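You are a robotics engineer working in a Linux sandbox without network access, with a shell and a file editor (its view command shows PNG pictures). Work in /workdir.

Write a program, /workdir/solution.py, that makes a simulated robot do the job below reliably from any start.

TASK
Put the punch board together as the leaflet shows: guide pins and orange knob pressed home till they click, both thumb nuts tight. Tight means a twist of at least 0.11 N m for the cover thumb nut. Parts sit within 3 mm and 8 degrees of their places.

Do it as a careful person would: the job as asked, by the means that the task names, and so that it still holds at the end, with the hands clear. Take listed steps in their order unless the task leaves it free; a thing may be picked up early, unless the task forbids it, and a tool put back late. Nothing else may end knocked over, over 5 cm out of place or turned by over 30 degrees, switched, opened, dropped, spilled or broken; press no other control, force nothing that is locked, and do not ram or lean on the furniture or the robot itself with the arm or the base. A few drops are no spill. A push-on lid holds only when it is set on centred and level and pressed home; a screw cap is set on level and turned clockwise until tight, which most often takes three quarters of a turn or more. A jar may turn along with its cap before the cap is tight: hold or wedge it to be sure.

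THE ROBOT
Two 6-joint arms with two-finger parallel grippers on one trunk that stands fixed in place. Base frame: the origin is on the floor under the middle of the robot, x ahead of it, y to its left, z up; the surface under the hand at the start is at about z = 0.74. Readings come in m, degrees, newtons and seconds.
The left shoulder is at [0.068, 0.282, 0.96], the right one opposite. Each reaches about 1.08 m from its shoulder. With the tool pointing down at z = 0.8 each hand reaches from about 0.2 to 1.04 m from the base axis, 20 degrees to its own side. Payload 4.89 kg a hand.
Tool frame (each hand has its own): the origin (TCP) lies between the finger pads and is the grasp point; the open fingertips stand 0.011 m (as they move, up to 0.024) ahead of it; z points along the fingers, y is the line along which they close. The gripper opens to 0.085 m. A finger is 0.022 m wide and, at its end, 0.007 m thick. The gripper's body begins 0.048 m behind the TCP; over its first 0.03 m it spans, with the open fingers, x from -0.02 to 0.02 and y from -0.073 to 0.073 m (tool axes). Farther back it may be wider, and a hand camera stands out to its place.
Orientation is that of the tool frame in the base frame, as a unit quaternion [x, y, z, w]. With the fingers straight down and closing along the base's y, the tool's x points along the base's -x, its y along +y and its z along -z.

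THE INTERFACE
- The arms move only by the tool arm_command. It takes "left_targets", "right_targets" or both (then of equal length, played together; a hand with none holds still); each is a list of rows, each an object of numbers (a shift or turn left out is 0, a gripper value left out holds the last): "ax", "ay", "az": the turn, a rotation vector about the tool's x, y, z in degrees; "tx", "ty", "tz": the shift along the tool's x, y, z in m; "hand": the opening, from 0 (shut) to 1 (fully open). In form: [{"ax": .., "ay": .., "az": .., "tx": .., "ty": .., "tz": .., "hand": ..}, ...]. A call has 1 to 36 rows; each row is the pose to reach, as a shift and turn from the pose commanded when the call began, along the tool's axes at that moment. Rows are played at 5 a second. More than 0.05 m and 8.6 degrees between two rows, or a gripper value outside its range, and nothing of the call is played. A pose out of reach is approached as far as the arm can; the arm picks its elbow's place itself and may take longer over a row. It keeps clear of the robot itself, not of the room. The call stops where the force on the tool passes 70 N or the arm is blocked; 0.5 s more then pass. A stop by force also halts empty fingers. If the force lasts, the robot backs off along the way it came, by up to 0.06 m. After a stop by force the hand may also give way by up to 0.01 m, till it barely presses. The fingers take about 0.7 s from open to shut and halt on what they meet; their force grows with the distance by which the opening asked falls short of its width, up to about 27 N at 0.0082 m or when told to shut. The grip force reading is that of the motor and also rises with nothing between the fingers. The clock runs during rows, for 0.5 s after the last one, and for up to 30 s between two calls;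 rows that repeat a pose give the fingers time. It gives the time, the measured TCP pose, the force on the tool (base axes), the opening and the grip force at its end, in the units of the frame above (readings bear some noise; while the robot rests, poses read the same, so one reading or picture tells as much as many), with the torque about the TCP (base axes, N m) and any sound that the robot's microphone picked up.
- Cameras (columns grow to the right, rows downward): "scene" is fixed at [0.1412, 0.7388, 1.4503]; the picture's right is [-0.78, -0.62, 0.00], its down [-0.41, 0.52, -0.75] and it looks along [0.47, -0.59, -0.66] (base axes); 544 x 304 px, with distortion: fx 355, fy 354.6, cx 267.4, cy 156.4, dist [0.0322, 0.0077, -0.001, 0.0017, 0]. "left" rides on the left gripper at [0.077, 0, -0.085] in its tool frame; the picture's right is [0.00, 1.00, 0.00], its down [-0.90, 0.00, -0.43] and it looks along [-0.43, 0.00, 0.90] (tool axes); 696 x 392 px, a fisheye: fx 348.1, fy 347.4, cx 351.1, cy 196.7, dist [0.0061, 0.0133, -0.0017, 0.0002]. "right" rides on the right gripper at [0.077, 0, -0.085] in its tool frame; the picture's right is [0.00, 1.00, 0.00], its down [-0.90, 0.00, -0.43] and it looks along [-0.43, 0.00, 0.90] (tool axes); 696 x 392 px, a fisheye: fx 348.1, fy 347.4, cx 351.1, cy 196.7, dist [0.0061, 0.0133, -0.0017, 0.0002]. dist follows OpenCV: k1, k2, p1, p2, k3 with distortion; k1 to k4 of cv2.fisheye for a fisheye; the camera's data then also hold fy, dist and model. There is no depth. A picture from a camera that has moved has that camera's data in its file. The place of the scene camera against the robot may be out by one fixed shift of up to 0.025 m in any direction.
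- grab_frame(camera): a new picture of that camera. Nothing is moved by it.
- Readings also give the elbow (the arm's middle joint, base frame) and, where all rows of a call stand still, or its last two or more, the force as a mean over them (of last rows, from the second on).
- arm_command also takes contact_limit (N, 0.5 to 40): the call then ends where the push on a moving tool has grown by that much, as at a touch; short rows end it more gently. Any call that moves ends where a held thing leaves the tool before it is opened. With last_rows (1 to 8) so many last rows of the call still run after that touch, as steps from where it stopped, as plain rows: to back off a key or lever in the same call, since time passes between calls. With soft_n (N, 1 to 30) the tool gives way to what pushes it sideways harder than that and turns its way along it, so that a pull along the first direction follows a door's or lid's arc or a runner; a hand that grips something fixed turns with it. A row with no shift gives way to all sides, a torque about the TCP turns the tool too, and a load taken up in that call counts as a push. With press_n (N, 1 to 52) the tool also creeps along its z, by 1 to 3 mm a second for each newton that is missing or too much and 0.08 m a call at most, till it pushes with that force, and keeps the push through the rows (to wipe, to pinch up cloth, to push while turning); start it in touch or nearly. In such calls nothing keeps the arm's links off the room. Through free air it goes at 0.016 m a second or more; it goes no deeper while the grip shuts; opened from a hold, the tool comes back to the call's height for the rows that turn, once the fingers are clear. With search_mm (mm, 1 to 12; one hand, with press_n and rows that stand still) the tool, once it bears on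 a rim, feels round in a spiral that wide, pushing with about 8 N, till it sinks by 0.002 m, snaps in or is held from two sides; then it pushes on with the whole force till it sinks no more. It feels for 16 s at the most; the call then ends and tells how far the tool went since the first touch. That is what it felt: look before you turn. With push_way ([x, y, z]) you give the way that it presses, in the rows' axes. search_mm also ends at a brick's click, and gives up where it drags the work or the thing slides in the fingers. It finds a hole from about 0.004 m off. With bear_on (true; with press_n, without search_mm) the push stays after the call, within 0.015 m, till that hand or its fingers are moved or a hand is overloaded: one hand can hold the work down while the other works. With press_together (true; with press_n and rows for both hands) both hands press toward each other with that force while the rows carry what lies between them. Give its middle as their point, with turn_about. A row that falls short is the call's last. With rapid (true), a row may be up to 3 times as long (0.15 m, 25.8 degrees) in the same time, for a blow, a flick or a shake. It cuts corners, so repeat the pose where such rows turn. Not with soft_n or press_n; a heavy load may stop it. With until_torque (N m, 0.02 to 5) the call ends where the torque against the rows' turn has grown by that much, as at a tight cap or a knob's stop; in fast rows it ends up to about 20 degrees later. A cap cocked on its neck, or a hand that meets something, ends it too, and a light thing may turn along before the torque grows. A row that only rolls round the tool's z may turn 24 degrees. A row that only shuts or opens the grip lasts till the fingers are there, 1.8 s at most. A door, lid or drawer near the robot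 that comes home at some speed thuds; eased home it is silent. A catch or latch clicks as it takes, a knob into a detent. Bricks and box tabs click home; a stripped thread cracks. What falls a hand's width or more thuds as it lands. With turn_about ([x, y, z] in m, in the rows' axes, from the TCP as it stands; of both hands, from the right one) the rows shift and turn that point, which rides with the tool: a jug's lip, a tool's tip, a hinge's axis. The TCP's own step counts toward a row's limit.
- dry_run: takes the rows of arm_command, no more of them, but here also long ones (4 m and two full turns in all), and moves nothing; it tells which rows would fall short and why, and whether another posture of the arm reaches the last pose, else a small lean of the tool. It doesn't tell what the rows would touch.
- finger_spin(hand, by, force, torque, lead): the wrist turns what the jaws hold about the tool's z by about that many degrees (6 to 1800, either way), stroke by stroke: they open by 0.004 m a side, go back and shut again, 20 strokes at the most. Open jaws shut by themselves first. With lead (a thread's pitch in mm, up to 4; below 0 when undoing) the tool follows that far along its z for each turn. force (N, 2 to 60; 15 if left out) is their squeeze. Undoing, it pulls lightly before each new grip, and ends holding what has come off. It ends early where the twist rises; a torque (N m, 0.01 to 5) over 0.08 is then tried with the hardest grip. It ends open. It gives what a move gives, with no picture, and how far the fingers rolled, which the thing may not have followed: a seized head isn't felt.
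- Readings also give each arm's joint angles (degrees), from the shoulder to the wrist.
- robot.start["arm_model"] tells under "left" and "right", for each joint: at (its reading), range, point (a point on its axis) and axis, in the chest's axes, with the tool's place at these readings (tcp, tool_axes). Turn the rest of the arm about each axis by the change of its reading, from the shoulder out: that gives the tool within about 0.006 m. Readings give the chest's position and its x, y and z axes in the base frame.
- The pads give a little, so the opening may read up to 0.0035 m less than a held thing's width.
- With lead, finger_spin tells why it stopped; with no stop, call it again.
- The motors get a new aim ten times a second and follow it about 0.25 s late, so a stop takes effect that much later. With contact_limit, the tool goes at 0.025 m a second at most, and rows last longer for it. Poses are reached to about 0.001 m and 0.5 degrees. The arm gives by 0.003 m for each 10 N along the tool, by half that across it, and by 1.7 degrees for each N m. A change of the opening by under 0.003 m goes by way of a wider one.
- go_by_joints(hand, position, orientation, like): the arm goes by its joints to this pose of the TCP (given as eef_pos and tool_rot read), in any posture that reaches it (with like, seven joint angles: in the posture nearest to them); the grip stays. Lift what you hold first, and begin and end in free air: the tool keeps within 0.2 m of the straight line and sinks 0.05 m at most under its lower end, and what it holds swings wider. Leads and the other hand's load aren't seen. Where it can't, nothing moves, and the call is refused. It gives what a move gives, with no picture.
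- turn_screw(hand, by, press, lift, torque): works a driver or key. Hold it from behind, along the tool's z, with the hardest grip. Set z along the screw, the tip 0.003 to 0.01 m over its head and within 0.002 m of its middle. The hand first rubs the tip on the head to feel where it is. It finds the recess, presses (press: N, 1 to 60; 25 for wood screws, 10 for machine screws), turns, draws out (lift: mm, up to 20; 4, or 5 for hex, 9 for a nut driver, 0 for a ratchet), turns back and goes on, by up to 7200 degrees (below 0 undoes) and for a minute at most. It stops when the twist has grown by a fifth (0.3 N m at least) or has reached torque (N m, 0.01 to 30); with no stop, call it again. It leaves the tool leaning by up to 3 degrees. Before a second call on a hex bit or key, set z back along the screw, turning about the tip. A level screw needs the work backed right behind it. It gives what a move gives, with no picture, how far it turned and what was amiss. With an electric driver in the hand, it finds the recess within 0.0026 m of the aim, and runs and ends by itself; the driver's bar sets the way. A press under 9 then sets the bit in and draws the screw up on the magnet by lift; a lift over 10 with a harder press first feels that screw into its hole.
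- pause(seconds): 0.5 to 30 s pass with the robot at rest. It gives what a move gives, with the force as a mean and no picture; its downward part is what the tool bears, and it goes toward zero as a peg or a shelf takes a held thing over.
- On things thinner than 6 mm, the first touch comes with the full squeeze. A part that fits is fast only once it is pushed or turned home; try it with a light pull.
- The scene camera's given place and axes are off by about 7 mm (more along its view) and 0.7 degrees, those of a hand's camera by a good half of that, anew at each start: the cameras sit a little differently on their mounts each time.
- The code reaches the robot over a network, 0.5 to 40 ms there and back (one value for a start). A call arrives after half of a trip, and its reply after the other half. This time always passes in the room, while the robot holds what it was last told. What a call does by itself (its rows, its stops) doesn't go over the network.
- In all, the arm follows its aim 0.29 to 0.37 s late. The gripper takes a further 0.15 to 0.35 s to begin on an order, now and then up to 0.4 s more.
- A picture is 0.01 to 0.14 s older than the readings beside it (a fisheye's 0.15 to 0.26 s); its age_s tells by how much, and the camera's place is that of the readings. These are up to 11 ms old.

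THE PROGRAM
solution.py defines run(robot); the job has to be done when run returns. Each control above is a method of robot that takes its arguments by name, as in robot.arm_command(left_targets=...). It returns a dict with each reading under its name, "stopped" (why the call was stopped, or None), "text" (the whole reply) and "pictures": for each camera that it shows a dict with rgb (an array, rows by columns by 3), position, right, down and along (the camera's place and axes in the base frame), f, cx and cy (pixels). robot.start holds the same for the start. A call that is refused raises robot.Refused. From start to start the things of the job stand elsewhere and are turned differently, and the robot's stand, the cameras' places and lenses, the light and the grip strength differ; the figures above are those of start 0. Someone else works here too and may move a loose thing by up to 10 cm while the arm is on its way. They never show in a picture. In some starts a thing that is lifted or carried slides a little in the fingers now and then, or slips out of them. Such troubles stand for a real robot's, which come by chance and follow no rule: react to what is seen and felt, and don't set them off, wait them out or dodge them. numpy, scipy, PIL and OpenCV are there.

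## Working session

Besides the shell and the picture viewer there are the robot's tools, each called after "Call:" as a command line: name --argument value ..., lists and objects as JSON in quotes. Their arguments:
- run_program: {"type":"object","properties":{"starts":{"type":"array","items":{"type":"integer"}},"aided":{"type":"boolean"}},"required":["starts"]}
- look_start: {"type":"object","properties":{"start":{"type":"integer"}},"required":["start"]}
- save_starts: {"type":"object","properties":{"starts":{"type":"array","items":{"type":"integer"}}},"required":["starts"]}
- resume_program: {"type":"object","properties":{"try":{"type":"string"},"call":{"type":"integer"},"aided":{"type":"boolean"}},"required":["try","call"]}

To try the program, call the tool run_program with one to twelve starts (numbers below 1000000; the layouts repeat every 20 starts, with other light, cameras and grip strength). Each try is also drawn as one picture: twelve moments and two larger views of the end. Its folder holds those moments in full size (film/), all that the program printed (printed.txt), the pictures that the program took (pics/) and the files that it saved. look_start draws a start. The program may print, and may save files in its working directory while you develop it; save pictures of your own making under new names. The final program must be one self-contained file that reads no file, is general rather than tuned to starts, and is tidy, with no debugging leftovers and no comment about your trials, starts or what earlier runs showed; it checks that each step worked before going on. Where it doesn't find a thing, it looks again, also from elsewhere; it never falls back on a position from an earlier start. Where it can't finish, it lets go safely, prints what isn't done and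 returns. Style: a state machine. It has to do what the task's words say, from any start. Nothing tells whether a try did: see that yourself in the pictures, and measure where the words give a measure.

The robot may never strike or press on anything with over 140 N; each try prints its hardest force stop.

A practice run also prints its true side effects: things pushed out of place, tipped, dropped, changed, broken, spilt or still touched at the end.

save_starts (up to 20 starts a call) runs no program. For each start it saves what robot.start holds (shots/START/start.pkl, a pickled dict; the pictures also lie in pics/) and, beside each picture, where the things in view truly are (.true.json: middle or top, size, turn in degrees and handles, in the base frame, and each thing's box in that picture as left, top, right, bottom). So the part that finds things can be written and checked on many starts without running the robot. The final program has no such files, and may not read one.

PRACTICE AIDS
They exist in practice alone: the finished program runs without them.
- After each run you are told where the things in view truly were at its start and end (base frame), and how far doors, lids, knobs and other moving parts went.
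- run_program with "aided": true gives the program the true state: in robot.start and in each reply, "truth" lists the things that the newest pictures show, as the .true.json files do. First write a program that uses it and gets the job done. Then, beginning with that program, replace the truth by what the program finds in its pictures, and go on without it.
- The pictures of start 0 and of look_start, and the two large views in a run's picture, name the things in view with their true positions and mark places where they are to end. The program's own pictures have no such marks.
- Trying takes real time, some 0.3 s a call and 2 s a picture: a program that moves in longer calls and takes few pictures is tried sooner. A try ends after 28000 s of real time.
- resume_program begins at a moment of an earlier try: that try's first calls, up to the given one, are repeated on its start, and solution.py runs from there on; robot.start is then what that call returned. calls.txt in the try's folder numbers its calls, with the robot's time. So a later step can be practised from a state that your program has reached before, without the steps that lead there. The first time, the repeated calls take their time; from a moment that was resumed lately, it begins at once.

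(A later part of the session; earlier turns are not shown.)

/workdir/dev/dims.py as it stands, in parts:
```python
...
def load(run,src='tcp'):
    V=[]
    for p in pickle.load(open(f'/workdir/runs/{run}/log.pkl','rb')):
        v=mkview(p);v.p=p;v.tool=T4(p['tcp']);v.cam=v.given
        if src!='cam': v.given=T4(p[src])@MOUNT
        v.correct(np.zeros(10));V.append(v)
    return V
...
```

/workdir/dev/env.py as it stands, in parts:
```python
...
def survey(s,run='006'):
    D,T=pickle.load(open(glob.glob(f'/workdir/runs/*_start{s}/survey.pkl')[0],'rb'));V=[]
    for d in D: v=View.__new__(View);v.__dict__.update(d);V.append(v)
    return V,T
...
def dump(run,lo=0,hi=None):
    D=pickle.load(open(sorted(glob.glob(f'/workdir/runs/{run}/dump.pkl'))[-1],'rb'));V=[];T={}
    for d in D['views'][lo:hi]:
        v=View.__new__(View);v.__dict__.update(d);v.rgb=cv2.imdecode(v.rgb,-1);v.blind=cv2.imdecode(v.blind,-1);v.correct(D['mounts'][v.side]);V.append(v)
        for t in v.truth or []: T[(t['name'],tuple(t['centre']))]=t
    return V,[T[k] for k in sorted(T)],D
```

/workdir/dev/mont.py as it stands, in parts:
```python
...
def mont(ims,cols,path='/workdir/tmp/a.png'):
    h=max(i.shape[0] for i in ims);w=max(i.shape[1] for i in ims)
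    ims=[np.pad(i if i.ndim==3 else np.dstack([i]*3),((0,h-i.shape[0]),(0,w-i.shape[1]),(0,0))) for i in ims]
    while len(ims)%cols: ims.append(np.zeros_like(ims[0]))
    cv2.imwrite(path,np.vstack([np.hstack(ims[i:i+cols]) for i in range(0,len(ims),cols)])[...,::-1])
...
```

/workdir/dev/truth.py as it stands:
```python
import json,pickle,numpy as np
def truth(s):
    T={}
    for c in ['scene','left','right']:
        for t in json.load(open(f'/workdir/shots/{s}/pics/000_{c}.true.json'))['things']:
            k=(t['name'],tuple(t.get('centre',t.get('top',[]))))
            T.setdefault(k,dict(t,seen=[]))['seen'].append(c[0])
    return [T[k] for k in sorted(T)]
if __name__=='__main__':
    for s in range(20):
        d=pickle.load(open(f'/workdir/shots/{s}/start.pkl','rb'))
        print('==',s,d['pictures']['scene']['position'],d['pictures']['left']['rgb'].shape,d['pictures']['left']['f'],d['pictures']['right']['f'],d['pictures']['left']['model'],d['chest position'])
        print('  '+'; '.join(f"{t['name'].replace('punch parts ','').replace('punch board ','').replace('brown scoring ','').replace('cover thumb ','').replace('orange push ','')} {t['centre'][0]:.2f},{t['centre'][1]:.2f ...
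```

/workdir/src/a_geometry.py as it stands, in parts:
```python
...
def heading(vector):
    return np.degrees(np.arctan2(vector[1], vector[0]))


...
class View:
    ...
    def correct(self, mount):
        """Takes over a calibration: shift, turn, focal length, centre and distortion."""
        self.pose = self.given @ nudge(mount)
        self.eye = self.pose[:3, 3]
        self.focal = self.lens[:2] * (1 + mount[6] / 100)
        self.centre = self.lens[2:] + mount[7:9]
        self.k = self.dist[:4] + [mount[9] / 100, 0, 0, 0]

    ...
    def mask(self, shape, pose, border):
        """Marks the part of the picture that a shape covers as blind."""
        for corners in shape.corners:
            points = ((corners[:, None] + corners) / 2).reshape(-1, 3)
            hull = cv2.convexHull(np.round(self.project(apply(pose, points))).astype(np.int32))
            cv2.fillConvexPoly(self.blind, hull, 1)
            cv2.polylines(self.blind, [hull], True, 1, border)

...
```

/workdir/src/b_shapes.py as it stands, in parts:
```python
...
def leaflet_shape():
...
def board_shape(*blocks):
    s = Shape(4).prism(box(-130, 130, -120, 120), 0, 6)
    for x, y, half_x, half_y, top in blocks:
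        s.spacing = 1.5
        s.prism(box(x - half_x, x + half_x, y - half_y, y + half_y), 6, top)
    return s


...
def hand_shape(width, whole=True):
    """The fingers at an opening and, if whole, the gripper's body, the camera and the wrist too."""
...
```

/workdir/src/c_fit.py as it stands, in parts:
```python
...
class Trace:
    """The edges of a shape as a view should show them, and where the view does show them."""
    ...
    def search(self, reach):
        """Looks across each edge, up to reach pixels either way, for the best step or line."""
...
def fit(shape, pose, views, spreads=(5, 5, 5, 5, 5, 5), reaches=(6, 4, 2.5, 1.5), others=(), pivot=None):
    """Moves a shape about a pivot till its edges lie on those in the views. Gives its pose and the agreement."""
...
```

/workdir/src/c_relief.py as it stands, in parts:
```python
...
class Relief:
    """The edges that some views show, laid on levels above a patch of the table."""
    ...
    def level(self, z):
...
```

Call:
run_program --starts '[23,24,26,29,30,31,32,34,35,36,38,39]' --aided true

```text
start 23: the program ran to its end; ended at 121 s after 71 calls; force stops 0; side effects: none; picture: runs/009_start23/film.png
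truly, at the start (base frame, m): punch board base middle [0.775, 0.12, 0.772], turned -90.0 degrees; die block middle [0.621, 0.303, 0.753], turned -79.0 degrees; coil spring middle [0.673, 0.275, 0.747], turned -54.0 degrees; inch fence middle [0.698, 0.424, 0.751], turned -11.0 degrees; coil spring middle [0.626, 0.233, 0.747], turned 14.0 degrees; centimetre fence middle [0.795, 0.314, 0.751], turned 53.0 degrees; notch punch middle [0.643, -0.365, 0.751], turned 39.0 degrees; head cover middle [0.852, -0.129, 0.761], turned -145.0 degrees; brown scoring stylus middle [0.82, -0.261, 0.8], turned -88.0 degrees; guide pin middle [0.675, 0.52, 0.765], turned -90.0 degrees; guide pin middle [0.675, 0.47, 0.765], turned -90.0 degrees; cover thumb nut middle [0.987, -0.16, 0.747], turned 120.0 degrees; cover thumb nut middle [0.615, -0.118, 0.753], turned 74.0 degrees; orange push knob middle [0.92, -0.26, 0.753], turned -85.0 degrees; second punch parts board middle [0.732, -0.169, 0.754], turned -88.0 degrees; first punch parts board middle [0.745, 0.425, 0.749], turned -90.0 degrees
truly, at the end (base frame, m): punch board base middle [0.775, 0.12, 0.772], turned -90.0 degrees; die block middle [0.621, 0.303, 0.753], turned -79.0 degrees; coil spring middle [0.673, 0.275, 0.747], turned -54.0 degrees; inch fence middle [0.698, 0.424, 0.751], turned -11.0 degrees; coil spring middle [0.626, 0.233, 0.747], turned 14.0 degrees; centimetre fence middle [0.795, 0.314, 0.751], turned 53.0 degrees; notch punch middle [0.643, -0.365, 0.751], turned 39.0 degrees; head cover middle [0.852, -0.129, 0.761], turned -145.0 degrees; brown scoring stylus middle [0.82, -0.261, 0.8], turned -88.0 degrees; guide pin middle [0.675, 0.52, 0.765], turned -90.0 degrees; guide pin middle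 [0.675, 0.47, 0.765], turned -90.0 degrees; cover thumb nut middle [0.987, -0.16, 0.747], turned 120.0 degrees; cover thumb nut middle [0.615, -0.118, 0.753], turned 74.0 degrees; orange push knob middle [0.92, -0.26, 0.753], turned -85.0 degrees; punch board leaflet middle [1.08, 0.126, 0.873], turned -98.0 degrees; second punch parts board middle [0.732, -0.169, 0.754], turned -88.0 degrees

start 24: the program ran to its end; ended at 118 s after 71 calls; force stops 0; side effects: none; picture: runs/009_start24/film.png
truly, at the start (base frame, m): punch board base middle [0.79, -0.046, 0.772], turned -86.0 degrees; die block middle [0.611, 0.409, 0.751], turned -169.0 degrees; coil spring middle [0.717, 0.313, 0.753], turned 136.0 degrees; inch fence middle [0.789, 0.121, 0.745], turned 2.0 degrees; coil spring middle [0.621, -0.094, 0.747], turned 42.0 degrees; centimetre fence middle [0.845, 0.22, 0.751], turned -20.0 degrees; notch punch middle [0.89, -0.284, 0.751], turned 116.0 degrees; head cover middle [0.673, -0.339, 0.763], turned -2.0 degrees; brown scoring stylus middle [0.817, -0.431, 0.8], turned -91.0 degrees; guide pin middle [0.676, 0.374, 0.765], turned -88.0 degrees; guide pin middle [0.677, 0.324, 0.765], turned -88.0 degrees; cover thumb nut middle [0.575, -0.318, 0.747], turned 162.0 degrees; cover thumb nut middle [0.795, -0.25, 0.753], turned 13.0 degrees; orange push knob middle [0.939, -0.361, 0.753], turned -109.0 degrees; first punch parts board middle [0.749, 0.281, 0.749], turned -88.0 degrees; second punch parts board middle [0.733, -0.335, 0.754], turned -91.0 degrees
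truly, at the end (base frame, m): punch board base middle [0.79, -0.046, 0.772], turned -86.0 degrees; die block middle [0.611, 0.409, 0.751], turned -169.0 degrees; coil spring middle [0.717, 0.313, 0.753], turned 136.0 degrees; inch fence middle [0.789, 0.121, 0.745], turned 2.0 degrees; coil spring middle [0.621, -0.094, 0.747], turned 42.0 degrees; centimetre fence middle [0.845, 0.22, 0.751], turned -20.0 degrees; notch punch middle [0.89, -0.284, 0.751], turned 116.0 degrees; head cover middle [0.673, -0.339, 0.763], turned -2.0 degrees; brown scoring stylus middle [0.817, -0.431, 0.8], turned -91.0 degrees; guide pin middle [0.676, 0.374, 0.765], turned -88.0 degrees; guide pin middle [0.677, 0.324, 0.765], turned -88.0 degrees; cover thumb nut middle [0.575, -0.318, 0.747], turned 162.0 degrees; cover thumb nut middle [0.795, -0.25, 0.753], turned 13.0 degrees; orange push knob middle [0.939, -0.361, 0.753], turned -109.0 degrees; punch board leaflet middle [1.05, -0.019, 0.873], turned -92.0 degrees; second punch parts board middle [0.733, -0.335, 0.754], turned -91.0 degrees

start 26: the program ran to its end; ended at 118 s after 71 calls; force stops 0; side effects: none; picture: runs/009_start26/film.png
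truly, at the start (base frame, m): punch board base middle [0.772, 0.066, 0.772], turned 109.0 degrees; die block middle [0.618, 0.4, 0.747], turned -129.0 degrees; coil spring middle [0.795, 0.449, 0.753], turned 73.0 degrees; inch fence middle [0.656, 0.515, 0.745], turned 8.0 degrees; coil spring middle [0.874, 0.552, 0.747], turned 84.0 degrees; centimetre fence middle [0.845, 0.341, 0.751], turned 92.0 degrees; notch punch middle [0.934, -0.008, 0.751], turned 48.0 degrees; head cover middle [0.896, -0.138, 0.761], turned 174.0 degrees; brown scoring stylus middle [0.88, -0.33, 0.8], turned -90.0 degrees; guide pin middle [0.733, 0.468, 0.765], turned -91.0 degrees; guide pin middle [0.731, 0.418, 0.765], turned -91.0 degrees; cover thumb nut middle [0.804, -0.125, 0.753], turned 75.0 degrees; cover thumb nut middle [0.932, -0.279, 0.747], turned -119.0 degrees; orange push knob middle [0.765, -0.424, 0.753], turned -140.0 degrees; first punch parts board middle [0.8, 0.371, 0.749], turned -91.0 degrees; second punch parts board middle [0.795, -0.235, 0.754], turned -90.0 degrees
truly, at the end (base frame, m): punch board base middle [0.772, 0.066, 0.772], turned 109.0 degrees; die block middle [0.618, 0.4, 0.747], turned -129.0 degrees; coil spring middle [0.795, 0.449, 0.753], turned 73.0 degrees; inch fence middle [0.656, 0.515, 0.745], turned 8.0 degrees; coil spring middle [0.874, 0.552, 0.747], turned 84.0 degrees; centimetre fence middle [0.845, 0.341, 0.751], turned 92.0 degrees; notch punch middle [0.934, -0.008, 0.751], turned 48.0 degrees; head cover middle [0.896, -0.138, 0.761], turned 174.0 degrees; brown scoring stylus middle [0.88, -0.33, 0.8], turned -90.0 degrees; guide pin middle [0.731, 0.418, 0.765], turned -91.0 degrees; cover thumb nut middle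 [0.804, -0.125, 0.753], turned 75.0 degrees; cover thumb nut middle [0.932, -0.279, 0.747], turned -119.0 degrees; orange push knob middle [0.765, -0.424, 0.753], turned -140.0 degrees; second punch parts board middle [0.795, -0.235, 0.754], turned -90.0 degrees; first punch parts board middle [0.8, 0.371, 0.749], turned -91.0 degrees; punch board leaflet middle [1.117, 0.083, 0.873], turned -93.0 degrees

start 29: the program ran to its end; ended at 118 s after 71 calls; force stops 0; side effects: none; picture: runs/009_start29/film.png
truly, at the start (base frame, m): punch board base middle [0.74, -0.061, 0.772], turned -86.0 degrees; die block middle [0.538, -0.114, 0.747], turned -172.0 degrees; coil spring middle [0.523, 0.127, 0.747], turned 82.0 degrees; inch fence middle [0.748, 0.37, 0.75], turned -43.0 degrees; coil spring middle [0.646, 0.223, 0.753], turned -42.0 degrees; centimetre fence middle [0.556, 0.358, 0.75], turned -41.0 degrees; notch punch middle [0.963, -0.443, 0.751], turned -147.0 degrees; head cover middle [0.825, -0.3, 0.761], turned 8.0 degrees; brown scoring stylus middle [0.78, -0.48, 0.8], turned -90.0 degrees; guide pin middle [0.622, 0.327, 0.765], turned -88.0 degrees; guide pin middle [0.623, 0.277, 0.765], turned -88.0 degrees; cover thumb nut middle [0.727, -0.481, 0.753], turned 2.0 degrees; cover thumb nut middle [0.588, -0.178, 0.747], turned -111.0 degrees; orange push knob middle [0.537, -0.592, 0.753], turned 88.0 degrees; second punch parts board middle [0.695, -0.385, 0.754], turned -90.0 degrees; first punch parts board middle [0.695, 0.234, 0.749], turned -88.0 degrees
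truly, at the end (base frame, m): punch board base middle [0.74, -0.061, 0.772], turned -86.0 degrees; die block middle [0.538, -0.114, 0.747], turned -172.0 degrees; coil spring middle [0.523, 0.127, 0.747], turned 82.0 degrees; inch fence middle [0.748, 0.37, 0.75], turned -43.0 degrees; coil spring middle [0.646, 0.223, 0.753], turned -42.0 degrees; centimetre fence middle [0.556, 0.358, 0.75], turned -41.0 degrees; notch punch middle [0.963, -0.443, 0.751], turned -147.0 degrees; head cover middle [0.825, -0.3, 0.761], turned 8.0 degrees; brown scoring stylus middle [0.78, -0.48, 0.8], turned -90.0 degrees; guide pin middle [0.622, 0.327, 0.765], turned -88.0 degrees; guide pin middle [0.623, 0.277, 0.765], turned -88.0 degrees; cover thumb nut middle [0.727, -0.481, 0.753], turned 2.0 degrees; cover thumb nut middle [0.588, -0.178, 0.747], turned -111.0 degrees; orange push knob middle [0.537, -0.592, 0.753], turned 88.0 degrees; punch board leaflet middle [1.031, -0.098, 0.873], turned -90.0 degrees; first punch parts board middle [0.695, 0.234, 0.749], turned -88.0 degrees

start 30: the program ran to its end; ended at 122 s after 71 calls; force stops 0; side effects: none; picture: runs/009_start30/film.png
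truly, at the start (base frame, m): punch board base middle [0.704, 0.033, 0.772], turned 170.0 degrees; die block middle [0.846, 0.335, 0.753], turned -153.0 degrees; coil spring middle [0.918, 0.292, 0.747], turned -99.0 degrees; inch fence middle [0.677, 0.346, 0.751], turned -23.0 degrees; coil spring middle [0.741, 0.181, 0.747], turned 159.0 degrees; centimetre fence middle [0.876, 0.468, 0.75], turned 65.0 degrees; notch punch middle [0.967, -0.349, 0.751], turned -133.0 degrees; head cover middle [0.686, -0.43, 0.76], turned -89.0 degrees; brown scoring stylus middle [0.828, -0.333, 0.8], turned -87.0 degrees; guide pin middle [0.675, 0.47, 0.765], turned -90.0 degrees; guide pin middle [0.675, 0.42, 0.765], turned -90.0 degrees; cover thumb nut middle [0.578, -0.311, 0.747], turned 63.0 degrees; cover thumb nut middle [0.794, -0.259, 0.753], turned -164.0 degrees; orange push knob middle [0.927, -0.202, 0.753], turned 15.0 degrees; second punch parts board middle [0.738, -0.242, 0.754], turned -87.0 degrees; first punch parts board middle [0.745, 0.375, 0.749], turned -90.0 degrees
truly, at the end (base frame, m): punch board base middle [0.704, 0.033, 0.772], turned 170.0 degrees; die block middle [0.846, 0.335, 0.753], turned -153.0 degrees; coil spring middle [0.918, 0.292, 0.747], turned -99.0 degrees; inch fence middle [0.677, 0.346, 0.751], turned -23.0 degrees; coil spring middle [0.741, 0.181, 0.747], turned 159.0 degrees; centimetre fence middle [0.876, 0.468, 0.75], turned 65.0 degrees; notch punch middle [0.967, -0.349, 0.751], turned -133.0 degrees; head cover middle [0.686, -0.43, 0.76], turned -89.0 degrees; brown scoring stylus middle [0.828, -0.333, 0.8], turned -87.0 degrees; guide pin middle [0.675, 0.47, 0.765], turned -90.0 degrees; guide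 pin middle [0.675, 0.42, 0.765], turned -90.0 degrees; cover thumb nut middle [0.578, -0.311, 0.747], turned 63.0 degrees; cover thumb nut middle [0.794, -0.259, 0.753], turned -164.0 degrees; orange push knob middle [0.927, -0.202, 0.753], turned 15.0 degrees; second punch parts board middle [0.738, -0.242, 0.754], turned -87.0 degrees; punch board leaflet middle [1.052, 0.084, 0.873], turned -92.0 degrees

start 31: the program ran to its end; ended at 119 s after 71 calls; force stops 0; side effects: none; picture: runs/009_start31/film.png
truly, at the start (base frame, m): punch board base middle [0.663, 0.037, 0.772], turned -160.0 degrees; die block middle [0.659, 0.37, 0.753], turned 168.0 degrees; coil spring middle [0.814, 0.231, 0.747], turned -12.0 degrees; inch fence middle [0.498, 0.353, 0.745], turned -79.0 degrees; coil spring middle [0.593, 0.466, 0.747], turned 177.0 degrees; centimetre fence middle [0.826, 0.504, 0.745], turned -39.0 degrees; notch punch middle [0.602, -0.376, 0.757], turned -111.0 degrees; head cover middle [0.508, -0.182, 0.758], turned 79.0 degrees; brown scoring stylus middle [0.746, -0.356, 0.8], turned -88.0 degrees; guide pin middle [0.575, 0.42, 0.765], turned -90.0 degrees; guide pin middle [0.575, 0.37, 0.765], turned -90.0 degrees; cover thumb nut middle [0.905, -0.272, 0.747], turned 45.0 degrees; cover thumb nut middle [0.654, -0.433, 0.747], turned 62.0 degrees; orange push knob middle [0.705, -0.238, 0.759], turned -35.0 degrees; first punch parts board middle [0.645, 0.325, 0.749], turned -90.0 degrees; second punch parts board middle [0.658, -0.265, 0.754], turned -88.0 degrees
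truly, at the end (base frame, m): punch board base middle [0.663, 0.037, 0.772], turned -160.0 degrees; die block middle [0.659, 0.37, 0.753], turned 168.0 degrees; coil spring middle [0.814, 0.231, 0.747], turned -12.0 degrees; inch fence middle [0.498, 0.353, 0.745], turned -79.0 degrees; centimetre fence middle [0.826, 0.504, 0.745], turned -39.0 degrees; notch punch middle [0.602, -0.376, 0.757], turned -111.0 degrees; head cover middle [0.508, -0.182, 0.758], turned 79.0 degrees; brown scoring stylus middle [0.746, -0.356, 0.8], turned -88.0 degrees; cover thumb nut middle [0.905, -0.272, 0.747], turned 45.0 degrees; cover thumb nut middle [0.654, -0.433, 0.747], turned 62.0 degrees; orange push knob middle [0.705, -0.238, 0.759], turned -35.0 degrees; punch board leaflet middle [0.945, 0.033, 0.873], turned -93.0 degrees; second punch parts board middle [0.658, -0.265, 0.754], turned -88.0 degrees; first punch parts board middle [0.645, 0.325, 0.749], turned -90.0 degrees

start 32: the program ran to its end; ended at 120 s after 71 calls; force stops 0; side effects: none; picture: runs/009_start32/film.png
truly, at the start (base frame, m): punch board base middle [0.667, -0.071, 0.772], turned -86.0 degrees; die block middle [0.735, 0.139, 0.753], turned -15.0 degrees; coil spring middle [0.666, 0.231, 0.753], turned -103.0 degrees; inch fence middle [0.678, 0.399, 0.749], turned 69.0 degrees; coil spring middle [0.58, 0.135, 0.753], turned 23.0 degrees; centimetre fence middle [0.589, 0.398, 0.749], turned -91.0 degrees; notch punch middle [0.534, -0.185, 0.751], turned -118.0 degrees; head cover middle [0.84, -0.177, 0.757], turned 86.0 degrees; brown scoring stylus middle [0.763, -0.493, 0.8], turned -93.0 degrees; guide pin middle [0.621, 0.333, 0.765],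 turned -88.0 degrees; guide pin middle [0.622, 0.283, 0.765], turned -88.0 degrees; cover thumb nut middle [0.692, -0.513, 0.753], turned -55.0 degrees; cover thumb nut middle [0.86, -0.297, 0.747], turned 54.0 degrees; orange push knob middle [0.544, -0.495, 0.756], turned -67.0 degrees; second punch parts board middle [0.683, -0.394, 0.754], turned -93.0 degrees; first punch parts board middle [0.693, 0.24, 0.749], turned -88.0 degrees
truly, at the end (base frame, m): punch board base middle [0.667, -0.071, 0.772], turned -86.0 degrees; die block middle [0.735, 0.139, 0.753], turned -15.0 degrees; coil spring middle [0.666, 0.231, 0.753], turned -103.0 degrees; inch fence middle [0.678, 0.399, 0.749], turned 69.0 degrees; coil spring middle [0.58, 0.135, 0.753], turned 23.0 degrees; centimetre fence middle [0.589, 0.398, 0.749], turned -91.0 degrees; notch punch middle [0.534, -0.185, 0.751], turned -118.0 degrees; head cover middle [0.84, -0.177, 0.757], turned 86.0 degrees; brown scoring stylus middle [0.763, -0.493, 0.8], turned -93.0 degrees; guide pin middle [0.621, 0.333, 0.765], turned -88.0 degrees; guide pin middle [0.622, 0.283, 0.765], turned -88.0 degrees; cover thumb nut middle [0.692, -0.513, 0.753], turned -55.0 degrees; cover thumb nut middle [0.86, -0.297, 0.747], turned 54.0 degrees; orange push knob middle [0.544, -0.495, 0.756], turned -67.0 degrees; first punch parts board middle [0.693, 0.24, 0.749], turned -88.0 degrees; punch board leaflet middle [1.027, -0.095, 0.873], turned -89.0 degrees

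start 34: the program ran to its end; ended at 121 s after 71 calls; force stops 0; side effects: none; picture: runs/009_start34/film.png
truly, at the start (base frame, m): punch board base middle [0.718, -0.07, 0.772], turned 103.0 degrees; die block middle [0.855, 0.154, 0.753], turned -101.0 degrees; coil spring middle [0.584, 0.267, 0.747], turned 152.0 degrees; inch fence middle [0.765, 0.159, 0.751], turned 86.0 degrees; coil spring middle [0.574, 0.183, 0.747], turned 136.0 degrees; centimetre fence middle [0.933, 0.325, 0.745], turned 92.0 degrees; notch punch middle [0.887, -0.044, 0.751], turned 34.0 degrees; head cover middle [0.765, -0.419, 0.763], turned -177.0 degrees; brown scoring stylus middle [0.83, -0.48, 0.8], turned -90.0 degrees; guide pin middle [0.675, 0.32, 0.765], turned -90.0 degrees; guide pin middle [0.675, 0.27, 0.765], turned -90.0 degrees; cover thumb nut middle [0.628, -0.315, 0.753], turned -17.0 degrees; cover thumb nut middle [0.776, -0.247, 0.748], turned 24.0 degrees; orange push knob middle [0.648, -0.582, 0.753], turned 94.0 degrees; second punch parts board middle [0.745, -0.385, 0.754], turned -90.0 degrees; first punch parts board middle [0.745, 0.225, 0.749], turned -90.0 degrees
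truly, at the end (base frame, m): punch board base middle [0.718, -0.07, 0.772], turned 103.0 degrees; die block middle [0.855, 0.154, 0.753], turned -101.0 degrees; coil spring middle [0.584, 0.267, 0.747], turned 152.0 degrees; inch fence middle [0.765, 0.159, 0.751], turned 86.0 degrees; coil spring middle [0.574, 0.183, 0.747], turned 136.0 degrees; centimetre fence middle [0.933, 0.325, 0.745], turned 92.0 degrees; notch punch middle [0.887, -0.044, 0.751], turned 34.0 degrees; head cover middle [0.765, -0.419, 0.763], turned -177.0 degrees; brown scoring stylus middle [0.83, -0.48, 0.8], turned -90.0 degrees; guide pin middle [0.675, 0.32, 0.765], turned -90.0 degrees; guide pin middle [0.675, 0.27, 0.765], turned -90.0 degrees; cover thumb nut middle [0.628, -0.315, 0.753], turned -17.0 degrees; cover thumb nut middle [0.776, -0.247, 0.748], turned 24.0 degrees; orange push knob middle [0.648, -0.582, 0.753], turned 94.0 degrees; first punch parts board middle [0.745, 0.225, 0.749], turned -90.0 degrees; second punch parts board middle [0.745, -0.385, 0.754], turned -90.0 degrees

start 35: the program ran to its end; ended at 115 s after 71 calls; force stops 0; side effects: none; picture: runs/009_start35/film.png
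truly, at the start (base frame, m): punch board base middle [0.781, 0.13, 0.772], turned -170.0 degrees; die block middle [0.869, 0.431, 0.754], turned -73.0 degrees; coil spring middle [0.978, 0.515, 0.747], turned 78.0 degrees; inch fence middle [0.845, 0.616, 0.745], turned -44.0 degrees; coil spring middle [0.608, 0.039, 0.747], turned -16.0 degrees; centimetre fence middle [0.569, 0.423, 0.745], turned 114.0 degrees; notch punch middle [0.74, -0.344, 0.751], turned 14.0 degrees; head cover middle [0.848, -0.183, 0.761], turned -35.0 degrees; brown scoring stylus middle [0.83, -0.28, 0.8], turned -90.0 degrees; guide pin middle [0.681, 0.51, 0.765], turned -90.0 degrees; guide pin middle [0.681, 0.46, 0.765], turned -90.0 degrees; cover thumb nut middle [0.627, -0.038, 0.747], turned -103.0 degrees; cover thumb nut middle [0.628, -0.173, 0.753], turned 50.0 degrees; orange push knob middle [0.918, -0.06, 0.753], turned -75.0 degrees; first punch parts board middle [0.75, 0.415, 0.749], turned -90.0 degrees; second punch parts board middle [0.745, -0.185, 0.754], turned -90.0 degrees
truly, at the end (base frame, m): punch board base middle [0.781, 0.13, 0.772], turned -170.0 degrees; die block middle [0.869, 0.431, 0.754], turned -73.0 degrees; coil spring middle [0.978, 0.515, 0.747], turned 78.0 degrees; inch fence middle [0.845, 0.616, 0.745], turned -44.0 degrees; coil spring middle [0.608, 0.039, 0.747], turned -16.0 degrees; centimetre fence middle [0.569, 0.423, 0.745], turned 114.0 degrees; notch punch middle [0.74, -0.344, 0.751], turned 14.0 degrees; head cover middle [0.848, -0.183, 0.761], turned -35.0 degrees; brown scoring stylus middle [0.83, -0.28, 0.8], turned -90.0 degrees; cover thumb nut middle [0.627, -0.038, 0.747], turned -103.0 degrees; cover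 thumb nut middle [0.628, -0.173, 0.753], turned 50.0 degrees; orange push knob middle [0.918, -0.06, 0.753], turned -75.0 degrees; punch board leaflet middle [1.08, 0.12, 0.873], turned -89.0 degrees; first punch parts board middle [0.75, 0.415, 0.749], turned -90.0 degrees; second punch parts board middle [0.745, -0.185, 0.754], turned -90.0 degrees

start 36: the program ran to its end; ended at 122 s after 71 calls; force stops 0; side effects: none; picture: runs/009_start36/film.png
truly, at the start (base frame, m): punch board base middle [0.664, -0.044, 0.772], turned -98.0 degrees; die block middle [0.805, 0.19, 0.753], turned 2.0 degrees; coil spring middle [0.667, 0.207, 0.753], turned -177.0 degrees; inch fence middle [0.573, 0.242, 0.751], turned -77.0 degrees; coil spring middle [0.818, 0.258, 0.753], turned 75.0 degrees; centimetre fence middle [0.819, 0.402, 0.749], turned 54.0 degrees; notch punch middle [0.528, -0.302, 0.751], turned -1.0 degrees; head cover middle [0.558, -0.443, 0.758], turned 107.0 degrees; brown scoring stylus middle [0.78, -0.43, 0.8], turned -90.0 degrees; guide pin middle [0.645, 0.374, 0.765], turned -99.0 degrees; guide pin middle [0.637, 0.325, 0.765], turned -99.0 degrees; cover thumb nut middle [0.929, -0.385, 0.747], turned -6.0 degrees; cover thumb nut middle [0.64, -0.332, 0.753], turned 81.0 degrees; orange push knob middle [0.829, -0.134, 0.753], turned 12.0 degrees; second punch parts board middle [0.695, -0.335, 0.754], turned -90.0 degrees; first punch parts board middle [0.699, 0.27, 0.749], turned -99.0 degrees
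truly, at the end (base frame, m): punch board base middle [0.664, -0.044, 0.772], turned -98.0 degrees; die block middle [0.805, 0.19, 0.753], turned 2.0 degrees; coil spring middle [0.667, 0.207, 0.753], turned -177.0 degrees; inch fence middle [0.573, 0.242, 0.751], turned -77.0 degrees; coil spring middle [0.818, 0.258, 0.753], turned 75.0 degrees; centimetre fence middle [0.819, 0.402, 0.749], turned 54.0 degrees; notch punch middle [0.528, -0.302, 0.751], turned -1.0 degrees; head cover middle [0.558, -0.443, 0.758], turned 107.0 degrees; brown scoring stylus middle [0.78, -0.43, 0.8], turned -90.0 degrees; guide pin middle [0.645, 0.374, 0.765], turned -99.0 degrees; guide pin middle [0.637, 0.325, 0.765], turned -99.0 degrees; cover thumb nut middle [0.929, -0.385, 0.747], turned -6.0 degrees; cover thumb nut middle [0.64, -0.332, 0.753], turned 81.0 degrees; orange push knob middle [0.829, -0.134, 0.753], turned 12.0 degrees; second punch parts board middle [0.695, -0.335, 0.754], turned -90.0 degrees; first punch parts board middle [0.699, 0.27, 0.749], turned -99.0 degrees

start 38: the program ran to its end; ended at 120 s after 71 calls; force stops 0; side effects: none; picture: runs/009_start38/film.png
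truly, at the start (base frame, m): punch board base middle [0.822, 0.091, 0.772], turned -90.0 degrees; die block middle [0.667, 0.284, 0.752], turned 11.0 degrees; coil spring middle [0.677, 0.177, 0.747], turned -127.0 degrees; inch fence middle [0.739, 0.572, 0.745], turned 13.0 degrees; coil spring middle [0.614, 0.01, 0.747], turned -162.0 degrees; centimetre fence middle [0.637, 0.42, 0.745], turned -110.0 degrees; notch punch middle [0.759, -0.278, 0.757], turned 0.0 degrees; head cover middle [0.857, -0.123, 0.763], turned 158.0 degrees; brown scoring stylus middle [0.88, -0.33, 0.8], turned -90.0 degrees; guide pin middle [0.725, 0.47, 0.765], turned -90.0 degrees; guide pin middle [0.725, 0.42, 0.765], turned -90.0 degrees; cover thumb nut middle [0.798, -0.229, 0.753], turned -102.0 degrees; cover thumb nut middle [0.705, -0.39, 0.747], turned 17.0 degrees; orange push knob middle [0.633, 0.07, 0.753], turned -109.0 degrees; first punch parts board middle [0.795, 0.375, 0.749], turned -90.0 degrees; second punch parts board middle [0.795, -0.235, 0.754], turned -90.0 degrees
truly, at the end (base frame, m): punch board base middle [0.822, 0.091, 0.772], turned -90.0 degrees; die block middle [0.667, 0.284, 0.752], turned 11.0 degrees; coil spring middle [0.677, 0.177, 0.747], turned -127.0 degrees; inch fence middle [0.739, 0.572, 0.745], turned 13.0 degrees; coil spring middle [0.614, 0.01, 0.747], turned -162.0 degrees; centimetre fence middle [0.637, 0.42, 0.745], turned -110.0 degrees; notch punch middle [0.759, -0.278, 0.757], turned 0.0 degrees; head cover middle [0.857, -0.123, 0.763], turned 158.0 degrees; brown scoring stylus middle [0.88, -0.33, 0.8], turned -90.0 degrees; guide pin middle [0.725, 0.47, 0.765], turned -90.0 degrees; guide pin middle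 [0.725, 0.42, 0.765], turned -90.0 degrees; cover thumb nut middle [0.798, -0.229, 0.753], turned -102.0 degrees; cover thumb nut middle [0.705, -0.39, 0.747], turned 17.0 degrees; orange push knob middle [0.633, 0.07, 0.753], turned -109.0 degrees; punch board leaflet middle [1.107, 0.053, 0.873], turned -74.0 degrees; first punch parts board middle [0.795, 0.375, 0.749], turned -90.0 degrees

start 39: the program ran to its end; ended at 120 s after 71 calls; force stops 0; side effects: none; picture: runs/009_start39/film.png
truly, at the start (base frame, m): punch board base middle [0.763, -0.026, 0.772], turned -109.0 degrees; die block middle [0.91, 0.386, 0.747], turned -92.0 degrees; coil spring middle [0.62, 0.471, 0.747], turned 91.0 degrees; inch fence middle [0.659, 0.266, 0.751], turned -164.0 degrees; coil spring middle [0.837, 0.414, 0.747], turned -113.0 degrees; centimetre fence middle [0.874, 0.289, 0.75], turned 175.0 degrees; notch punch middle [0.693, -0.327, 0.757], turned 105.0 degrees; head cover middle [0.803, -0.344, 0.763], turned -127.0 degrees; brown scoring stylus middle [0.83, -0.43, 0.8], turned -90.0 degrees; guide pin middle [0.675, 0.37, 0.765], turned -90.0 degrees; guide pin middle [0.675, 0.32, 0.765], turned -90.0 degrees; cover thumb nut middle [0.576, -0.247, 0.747], turned 25.0 degrees; cover thumb nut middle [0.595, -0.51, 0.747], turned -110.0 degrees; orange push knob middle [0.975, -0.401, 0.753], turned -21.0 degrees; first punch parts board middle [0.745, 0.275, 0.749], turned -90.0 degrees; second punch parts board middle [0.745, -0.335, 0.754], turned -90.0 degrees
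truly, at the end (base frame, m): punch board base middle [0.763, -0.026, 0.772], turned -109.0 degrees; die block middle [0.91, 0.386, 0.747], turned -92.0 degrees; coil spring middle [0.62, 0.471, 0.747], turned 91.0 degrees; inch fence middle [0.659, 0.266, 0.751], turned -164.0 degrees; coil spring middle [0.837, 0.414, 0.747], turned -113.0 degrees; centimetre fence middle [0.874, 0.289, 0.75], turned 175.0 degrees; notch punch middle [0.693, -0.327, 0.757], turned 105.0 degrees; head cover middle [0.803, -0.344, 0.763], turned -127.0 degrees; brown scoring stylus middle [0.83, -0.43, 0.8], turned -90.0 degrees; guide pin middle [0.675, 0.37, 0.765], turned -90.0 degrees; guide pin middle [0.675, 0.32, 0.765], turned -90.0 degrees; cover thumb nut middle [0.576, -0.247, 0.747], turned 25.0 degrees; cover thumb nut middle [0.595, -0.51, 0.747], turned -110.0 degrees; orange push knob middle [0.975, -0.401, 0.753], turned -21.0 degrees; punch board leaflet middle [1.051, -0.039, 0.873], turned -92.0 degrees; first punch parts board middle [0.745, 0.275, 0.749], turned -90.0 degrees
```

```bash
cd /workdir; cat runs/009_start{23,38}/log.txt; grep -c "aim lost" runs/009*/log.txt | tr '\n' ' '; head -2 runs/009_start23/replies.txt | cut -c1-900
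cat >> dev/env.py <<'E'
SETS=[0,1,2,23,24,5,26,7,8,29,30,31,32,13,34,35,36,17,38,39]
def dataset(s):
    if s<20:
        V,T=survey(s);m=pickle.load(open('/workdir/tmp/cal.pkl','rb'))[s]
        for v in V: v.correct(m[v.side]);v.state='cal' if v.tag=='cal' else 'survey'
    else: V,T,_=dump(f'009_start{s}')
    for v in V: v.blind[:]=0;v.mask(hand_shape(85,False),v.tool,7)
    return V,T
E
cat > /tmp/v.py <<'E'
exec(open('dev/env.py').read())
L=leaflet_shape();BS=board_shape();out={}
for s in SETS:
    V,T=dataset(s);t0=time.time();S=[v for v in V if v.state!='cal']
    R=Relief(S,(400,-700),(1200,700),3);c=R.search(BS,np.eye(4),5);t1=time.time()
    print(s,[(t['centre'][:2],t['yaw']) for t in T if 'parts board' in t['name'] or 'leaf' in t['name']],round(t1-t0,1))
    o=[]
    for a,p in c:
        q,g=fit(BS,p,[v for v in S if Trace(v,BS,p).share>.3],(5,5,.01,.01,.01,5));o.append('%.2f %.2f (%d %d %d)'%(a,g,*q[:2,3],heading(q[:3,0])))
    print('   ',' | '.join(o))
    if s==0:
        R=Relief(V,(400,-700),(1200,700),1.5);mont([np.clip(np.hypot(*R.level(z))[64:-64,64:-64]*500,0,255).astype(np.uint8)[::-1,::-1] for z in (5,15)],1)
E
python3 /tmp/v.py
```

```text
[38 t50 v20] 0.26 (773.0 121.0 740.0 | -90.0 0.0 0.0)
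[54 t84 v28] right 12 (775.0 120.0 740.0 | -90.0 -0.0 0.0) [-1.79 -2.83 -3.98  0.09 -0.07 -0.44  0.22 -0.48 -0.72 -0.04] 0.86
[71 t121 v36] left 12 (775.0 120.0 739.9 | -89.9 0.0 0.0) [-1.06  0.82 -1.4  -0.58 -0.15 -0.18 -0.12 -0.4   0.42 -0.01] 0.84
[71 t121 v36] real 188.08 cpu 13.20
[38 t51 v20] 0.27 (824.0 88.0 740.0 | -90.0 0.0 0.0)
[54 t83 v28] right 11 (821.9 90.9 740.1 | -89.9 0.0 -0.0) [ 3.54  0.32 -6.41  0.35 -0.39 -0.47  0.36 -0.82  0.05 -0.31] 0.87
[71 t120 v36] left 14 (821.9 90.9 740.0 | -90.0 0.0 -0.0) [ 2.5  -1.77  3.44 -0.15 -0.25 -0.06  0.2  -0.61  0.31 -0.24] 0.86
[71 t120 v36] real 181.57 cpu 12.68
runs/009_start23/log.txt:0 runs/009_start24/log.txt:0 runs/009_start26/log.txt:0 runs/009_start29/log.txt:0 runs/009_start30/log.txt:1 runs/009_start31/log.txt:0 runs/009_start32/log.txt:0 runs/009_start34/log.txt:2 runs/009_start35/log.txt:0 runs/009_start36/log.txt:0 runs/009_start38/log.txt:0 runs/009_start39/log.txt:0 #1 t: 3.5 | right_eef_pos: [0.4301, -0.4816, 0.9791] | right_tool_rot: [0.0, 1.0, 0.0, 0.0] | right_force: [1.2, -0.1, 0.2] | right_mean force: [-0.23, -0.57, -0.1] | right_moment: [-0.02, -0.01, -0.01] | right_width: 0.0849 | right_grip_force: 0.0 | right_joint angles: [-30.4, -15.3, 0.0, 127.6, 112.3, 90.0, -30.4] | right joints allow a turn about the tool's z of: [200.0, -140.0]
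#2 t: 6.2 | left_eef_pos: [0.6103, 0.4902, 0.9355] | left_tool_rot: [-0.001, 0.985, 0.0, -0.173] | left_force: [0.2, 0.0, 0.8] | left_mean force: [0.04, 0.15, -0.14] | left_moment: [-0.04, -0.01, 0.02] | left_width: 0.0853 | left_grip_force: 0.0 | left_joint angles: [-18.5, 23.2, 0.0, 90.1, 94.4, 96.1, -17.4] | left joints allow a turn about the tool's z of: [150.0, -190.0]
0 [([0.645, -0.335], -90.0), ([0.634, 0.265], -85.0), ([0.981, -0.038], -88.0)] 5.8
    0.43 0.82 (633 265 -85) | 0.38 0.70 (645 -334 -90) | 0.29 0.36 (655 -32 90) | 0.28 0.35 (704 -32 -89) | 0.26 0.29 (568 -43 0)
1 [([0.795, 0.275], -90.0), ([0.795, -0.335], -90.0), ([1.129, -0.043], -90.0)] 5.6
    0.43 0.85 (794 275 89) | 0.39 0.84 (794 -335 -90) | 0.27 0.43 (795 -22 106) | 0.24 0.35 (748 -36 -73) | 0.23 0.45 (705 -335 -90)
2 [([0.695, 0.325], -90.0), ([0.678, -0.274], -90.0), ([1.011, 0.005], -96.0)] 5.7
    0.41 0.81 (695 325 -90) | 0.35 0.75 (678 -273 -89) | 0.29 0.38 (700 10 95) | 0.27 0.54 (608 -273 -89) | 0.26 0.38 (749 17 -84)
23 [([0.745, 0.425], -90.0), ([1.08, 0.126], -98.0), ([0.732, -0.169], -88.0)] 5.3
    0.41 0.77 (744 425 -90) | 0.38 0.73 (731 -169 92) | 0.28 0.39 (744 381 89) | 0.27 0.31 (665 78 0) | 0.27 0.40 (800 118 -89)
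24 [([0.749, 0.281], -88.0), ([1.05, -0.019], -92.0), ([0.733, -0.335], -91.0)] 5.6
    0.40 0.79 (748 280 -88) | 0.38 0.79 (733 -335 -90) | 0.29 0.42 (816 -44 94) | 0.25 0.39 (766 -48 -85) | 0.25 0.45 (656 -334 -90)
5 [([0.695, -0.235], -90.0), ([0.695, 0.375], -90.0), ([1.006, 0.056], -88.0)] 5.5
    0.39 0.79 (695 -235 -90) | 0.39 0.78 (694 375 89) | 0.29 0.39 (674 93 -17) | 0.27 0.27 (660 48 163) | 0.25 0.51 (608 -235 -89)
26 [([0.8, 0.371], -91.0), ([1.117, 0.083], -93.0), ([0.795, -0.235], -90.0)] 5.5
    0.38 0.81 (800 371 88) | 0.37 0.75 (794 -234 90) | 0.27 0.42 (795 73 -70) | 0.26 0.39 (748 58 109) | 0.24 0.42 (705 -235 -89)
7 [([0.695, 0.325], -90.0), ([0.688, -0.27], -93.0), ([1.003, 0.017], -95.0)] 4.9
    0.43 0.78 (687 -270 -92) | 0.42 0.84 (694 325 -90) | 0.27 0.51 (607 325 -90) | 0.27 0.43 (760 41 -84) | 0.26 0.34 (711 34 95)
8 [([0.795, -0.285], -90.0), ([0.806, 0.338], -91.0), ([1.107, 0.034], -91.0)] 5.3
    0.41 0.76 (795 -284 90) | 0.39 0.85 (805 337 -90) | 0.30 0.34 (705 -25 -90) | 0.29 0.41 (787 -25 -90) | 0.28 0.46 (764 -25 -90)
29 [([0.695, 0.234], -88.0), ([1.031, -0.098], -90.0), ([0.695, -0.385], -90.0)] 5.5
    0.36 0.82 (694 234 -88) | 0.35 0.78 (695 -384 90) | 0.28 0.36 (765 -57 -85) | 0.26 0.27 (607 534 -90) | 0.26 0.37 (716 -64 -85)
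30 [([0.745, 0.375], -90.0), ([1.052, 0.084], -92.0), ([0.738, -0.242], -87.0)] 5.8
    0.39 0.74 (744 374 89) | 0.39 0.76 (738 -242 92) | 0.31 0.28 (699 8 -10) | 0.28 0.40 (707 54 169) | 0.24 0.47 (656 374 -89)
31 [([0.645, 0.325], -90.0), ([0.945, 0.033], -93.0), ([0.658, -0.265], -88.0)] 6.1
    0.42 0.84 (657 -265 -87) | 0.42 0.83 (644 325 -90) | 0.31 0.30 (671 14 19) | 0.30 0.35 (655 57 -160) | 0.26 0.53 (559 325 -90)
32 [([0.693, 0.24], -88.0), ([1.027, -0.095], -89.0), ([0.683, -0.394], -93.0)] 5.6
    0.38 0.82 (683 -393 86) | 0.36 0.79 (693 239 91) | 0.27 0.24 (607 534 -90) | 0.26 0.39 (692 -67 93) | 0.25 0.41 (642 -73 -86)
13 [([0.796, 0.344], -86.0), ([0.793, -0.297], -86.0), ([1.123, 0.032], -84.0)] 5.5
    0.41 0.79 (792 -297 94) | 0.38 0.81 (795 343 -86) | 0.27 0.38 (861 19 -90) | 0.26 0.32 (811 19 89) | 0.22 0.43 (788 -244 -85)
34 [([0.745, 0.225], -90.0), ([1.083, -0.09], -89.0), ([0.745, -0.385], -90.0)] 4.9
    0.42 0.83 (744 224 90) | 0.42 0.80 (745 -385 -89) | 0.30 0.36 (695 -77 103) | 0.28 0.39 (743 -65 -76) | 0.25 0.24 (666 543 0)
35 [([0.75, 0.415], -90.0), ([1.08, 0.12], -89.0), ([0.745, -0.185], -90.0)] 5.0
    0.40 0.80 (750 415 -90) | 0.36 0.81 (744 -185 -90) | 0.28 0.47 (779 151 -170) | 0.26 0.33 (786 106 -170) | 0.23 0.47 (656 -185 -90)
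36 [([0.699, 0.27], -99.0), ([1.025, -0.033], -92.0), ([0.695, -0.335], -90.0)] 5.0
    0.37 0.80 (694 -335 -89) | 0.31 0.78 (699 269 81) | 0.27 0.41 (689 -49 81) | 0.26 0.51 (607 -335 -90) | 0.25 0.39 (639 -42 81)
17 [([0.85, -0.334], -92.0), ([0.845, 0.275], -90.0), ([1.157, -0.043], -90.0)] 4.4
    0.41 0.81 (844 276 90) | 0.31 0.75 (851 -332 88) | 0.24 0.37 (868 -7 40) | 0.23 0.37 (900 -43 41) | 0.22 0.40 (757 276 -89)
38 [([0.795, 0.375], -90.0), ([1.107, 0.053], -74.0), ([0.795, -0.235], -90.0)] 5.1
    0.39 0.80 (794 375 90) | 0.35 0.72 (794 -234 90) | 0.27 0.46 (794 352 90) | 0.27 0.38 (847 92 -90) | 0.25 0.45 (705 375 -89)
39 [([0.745, 0.275], -90.0), ([1.051, -0.039], -92.0), ([0.745, -0.335], -90.0)] 5.2
    0.46 0.82 (745 -335 -89) | 0.43 0.80 (745 275 90) | 0.29 0.31 (787 -34 -108) | 0.28 0.30 (739 -18 70) | 0.27 0.46 (656 275 -89)
```

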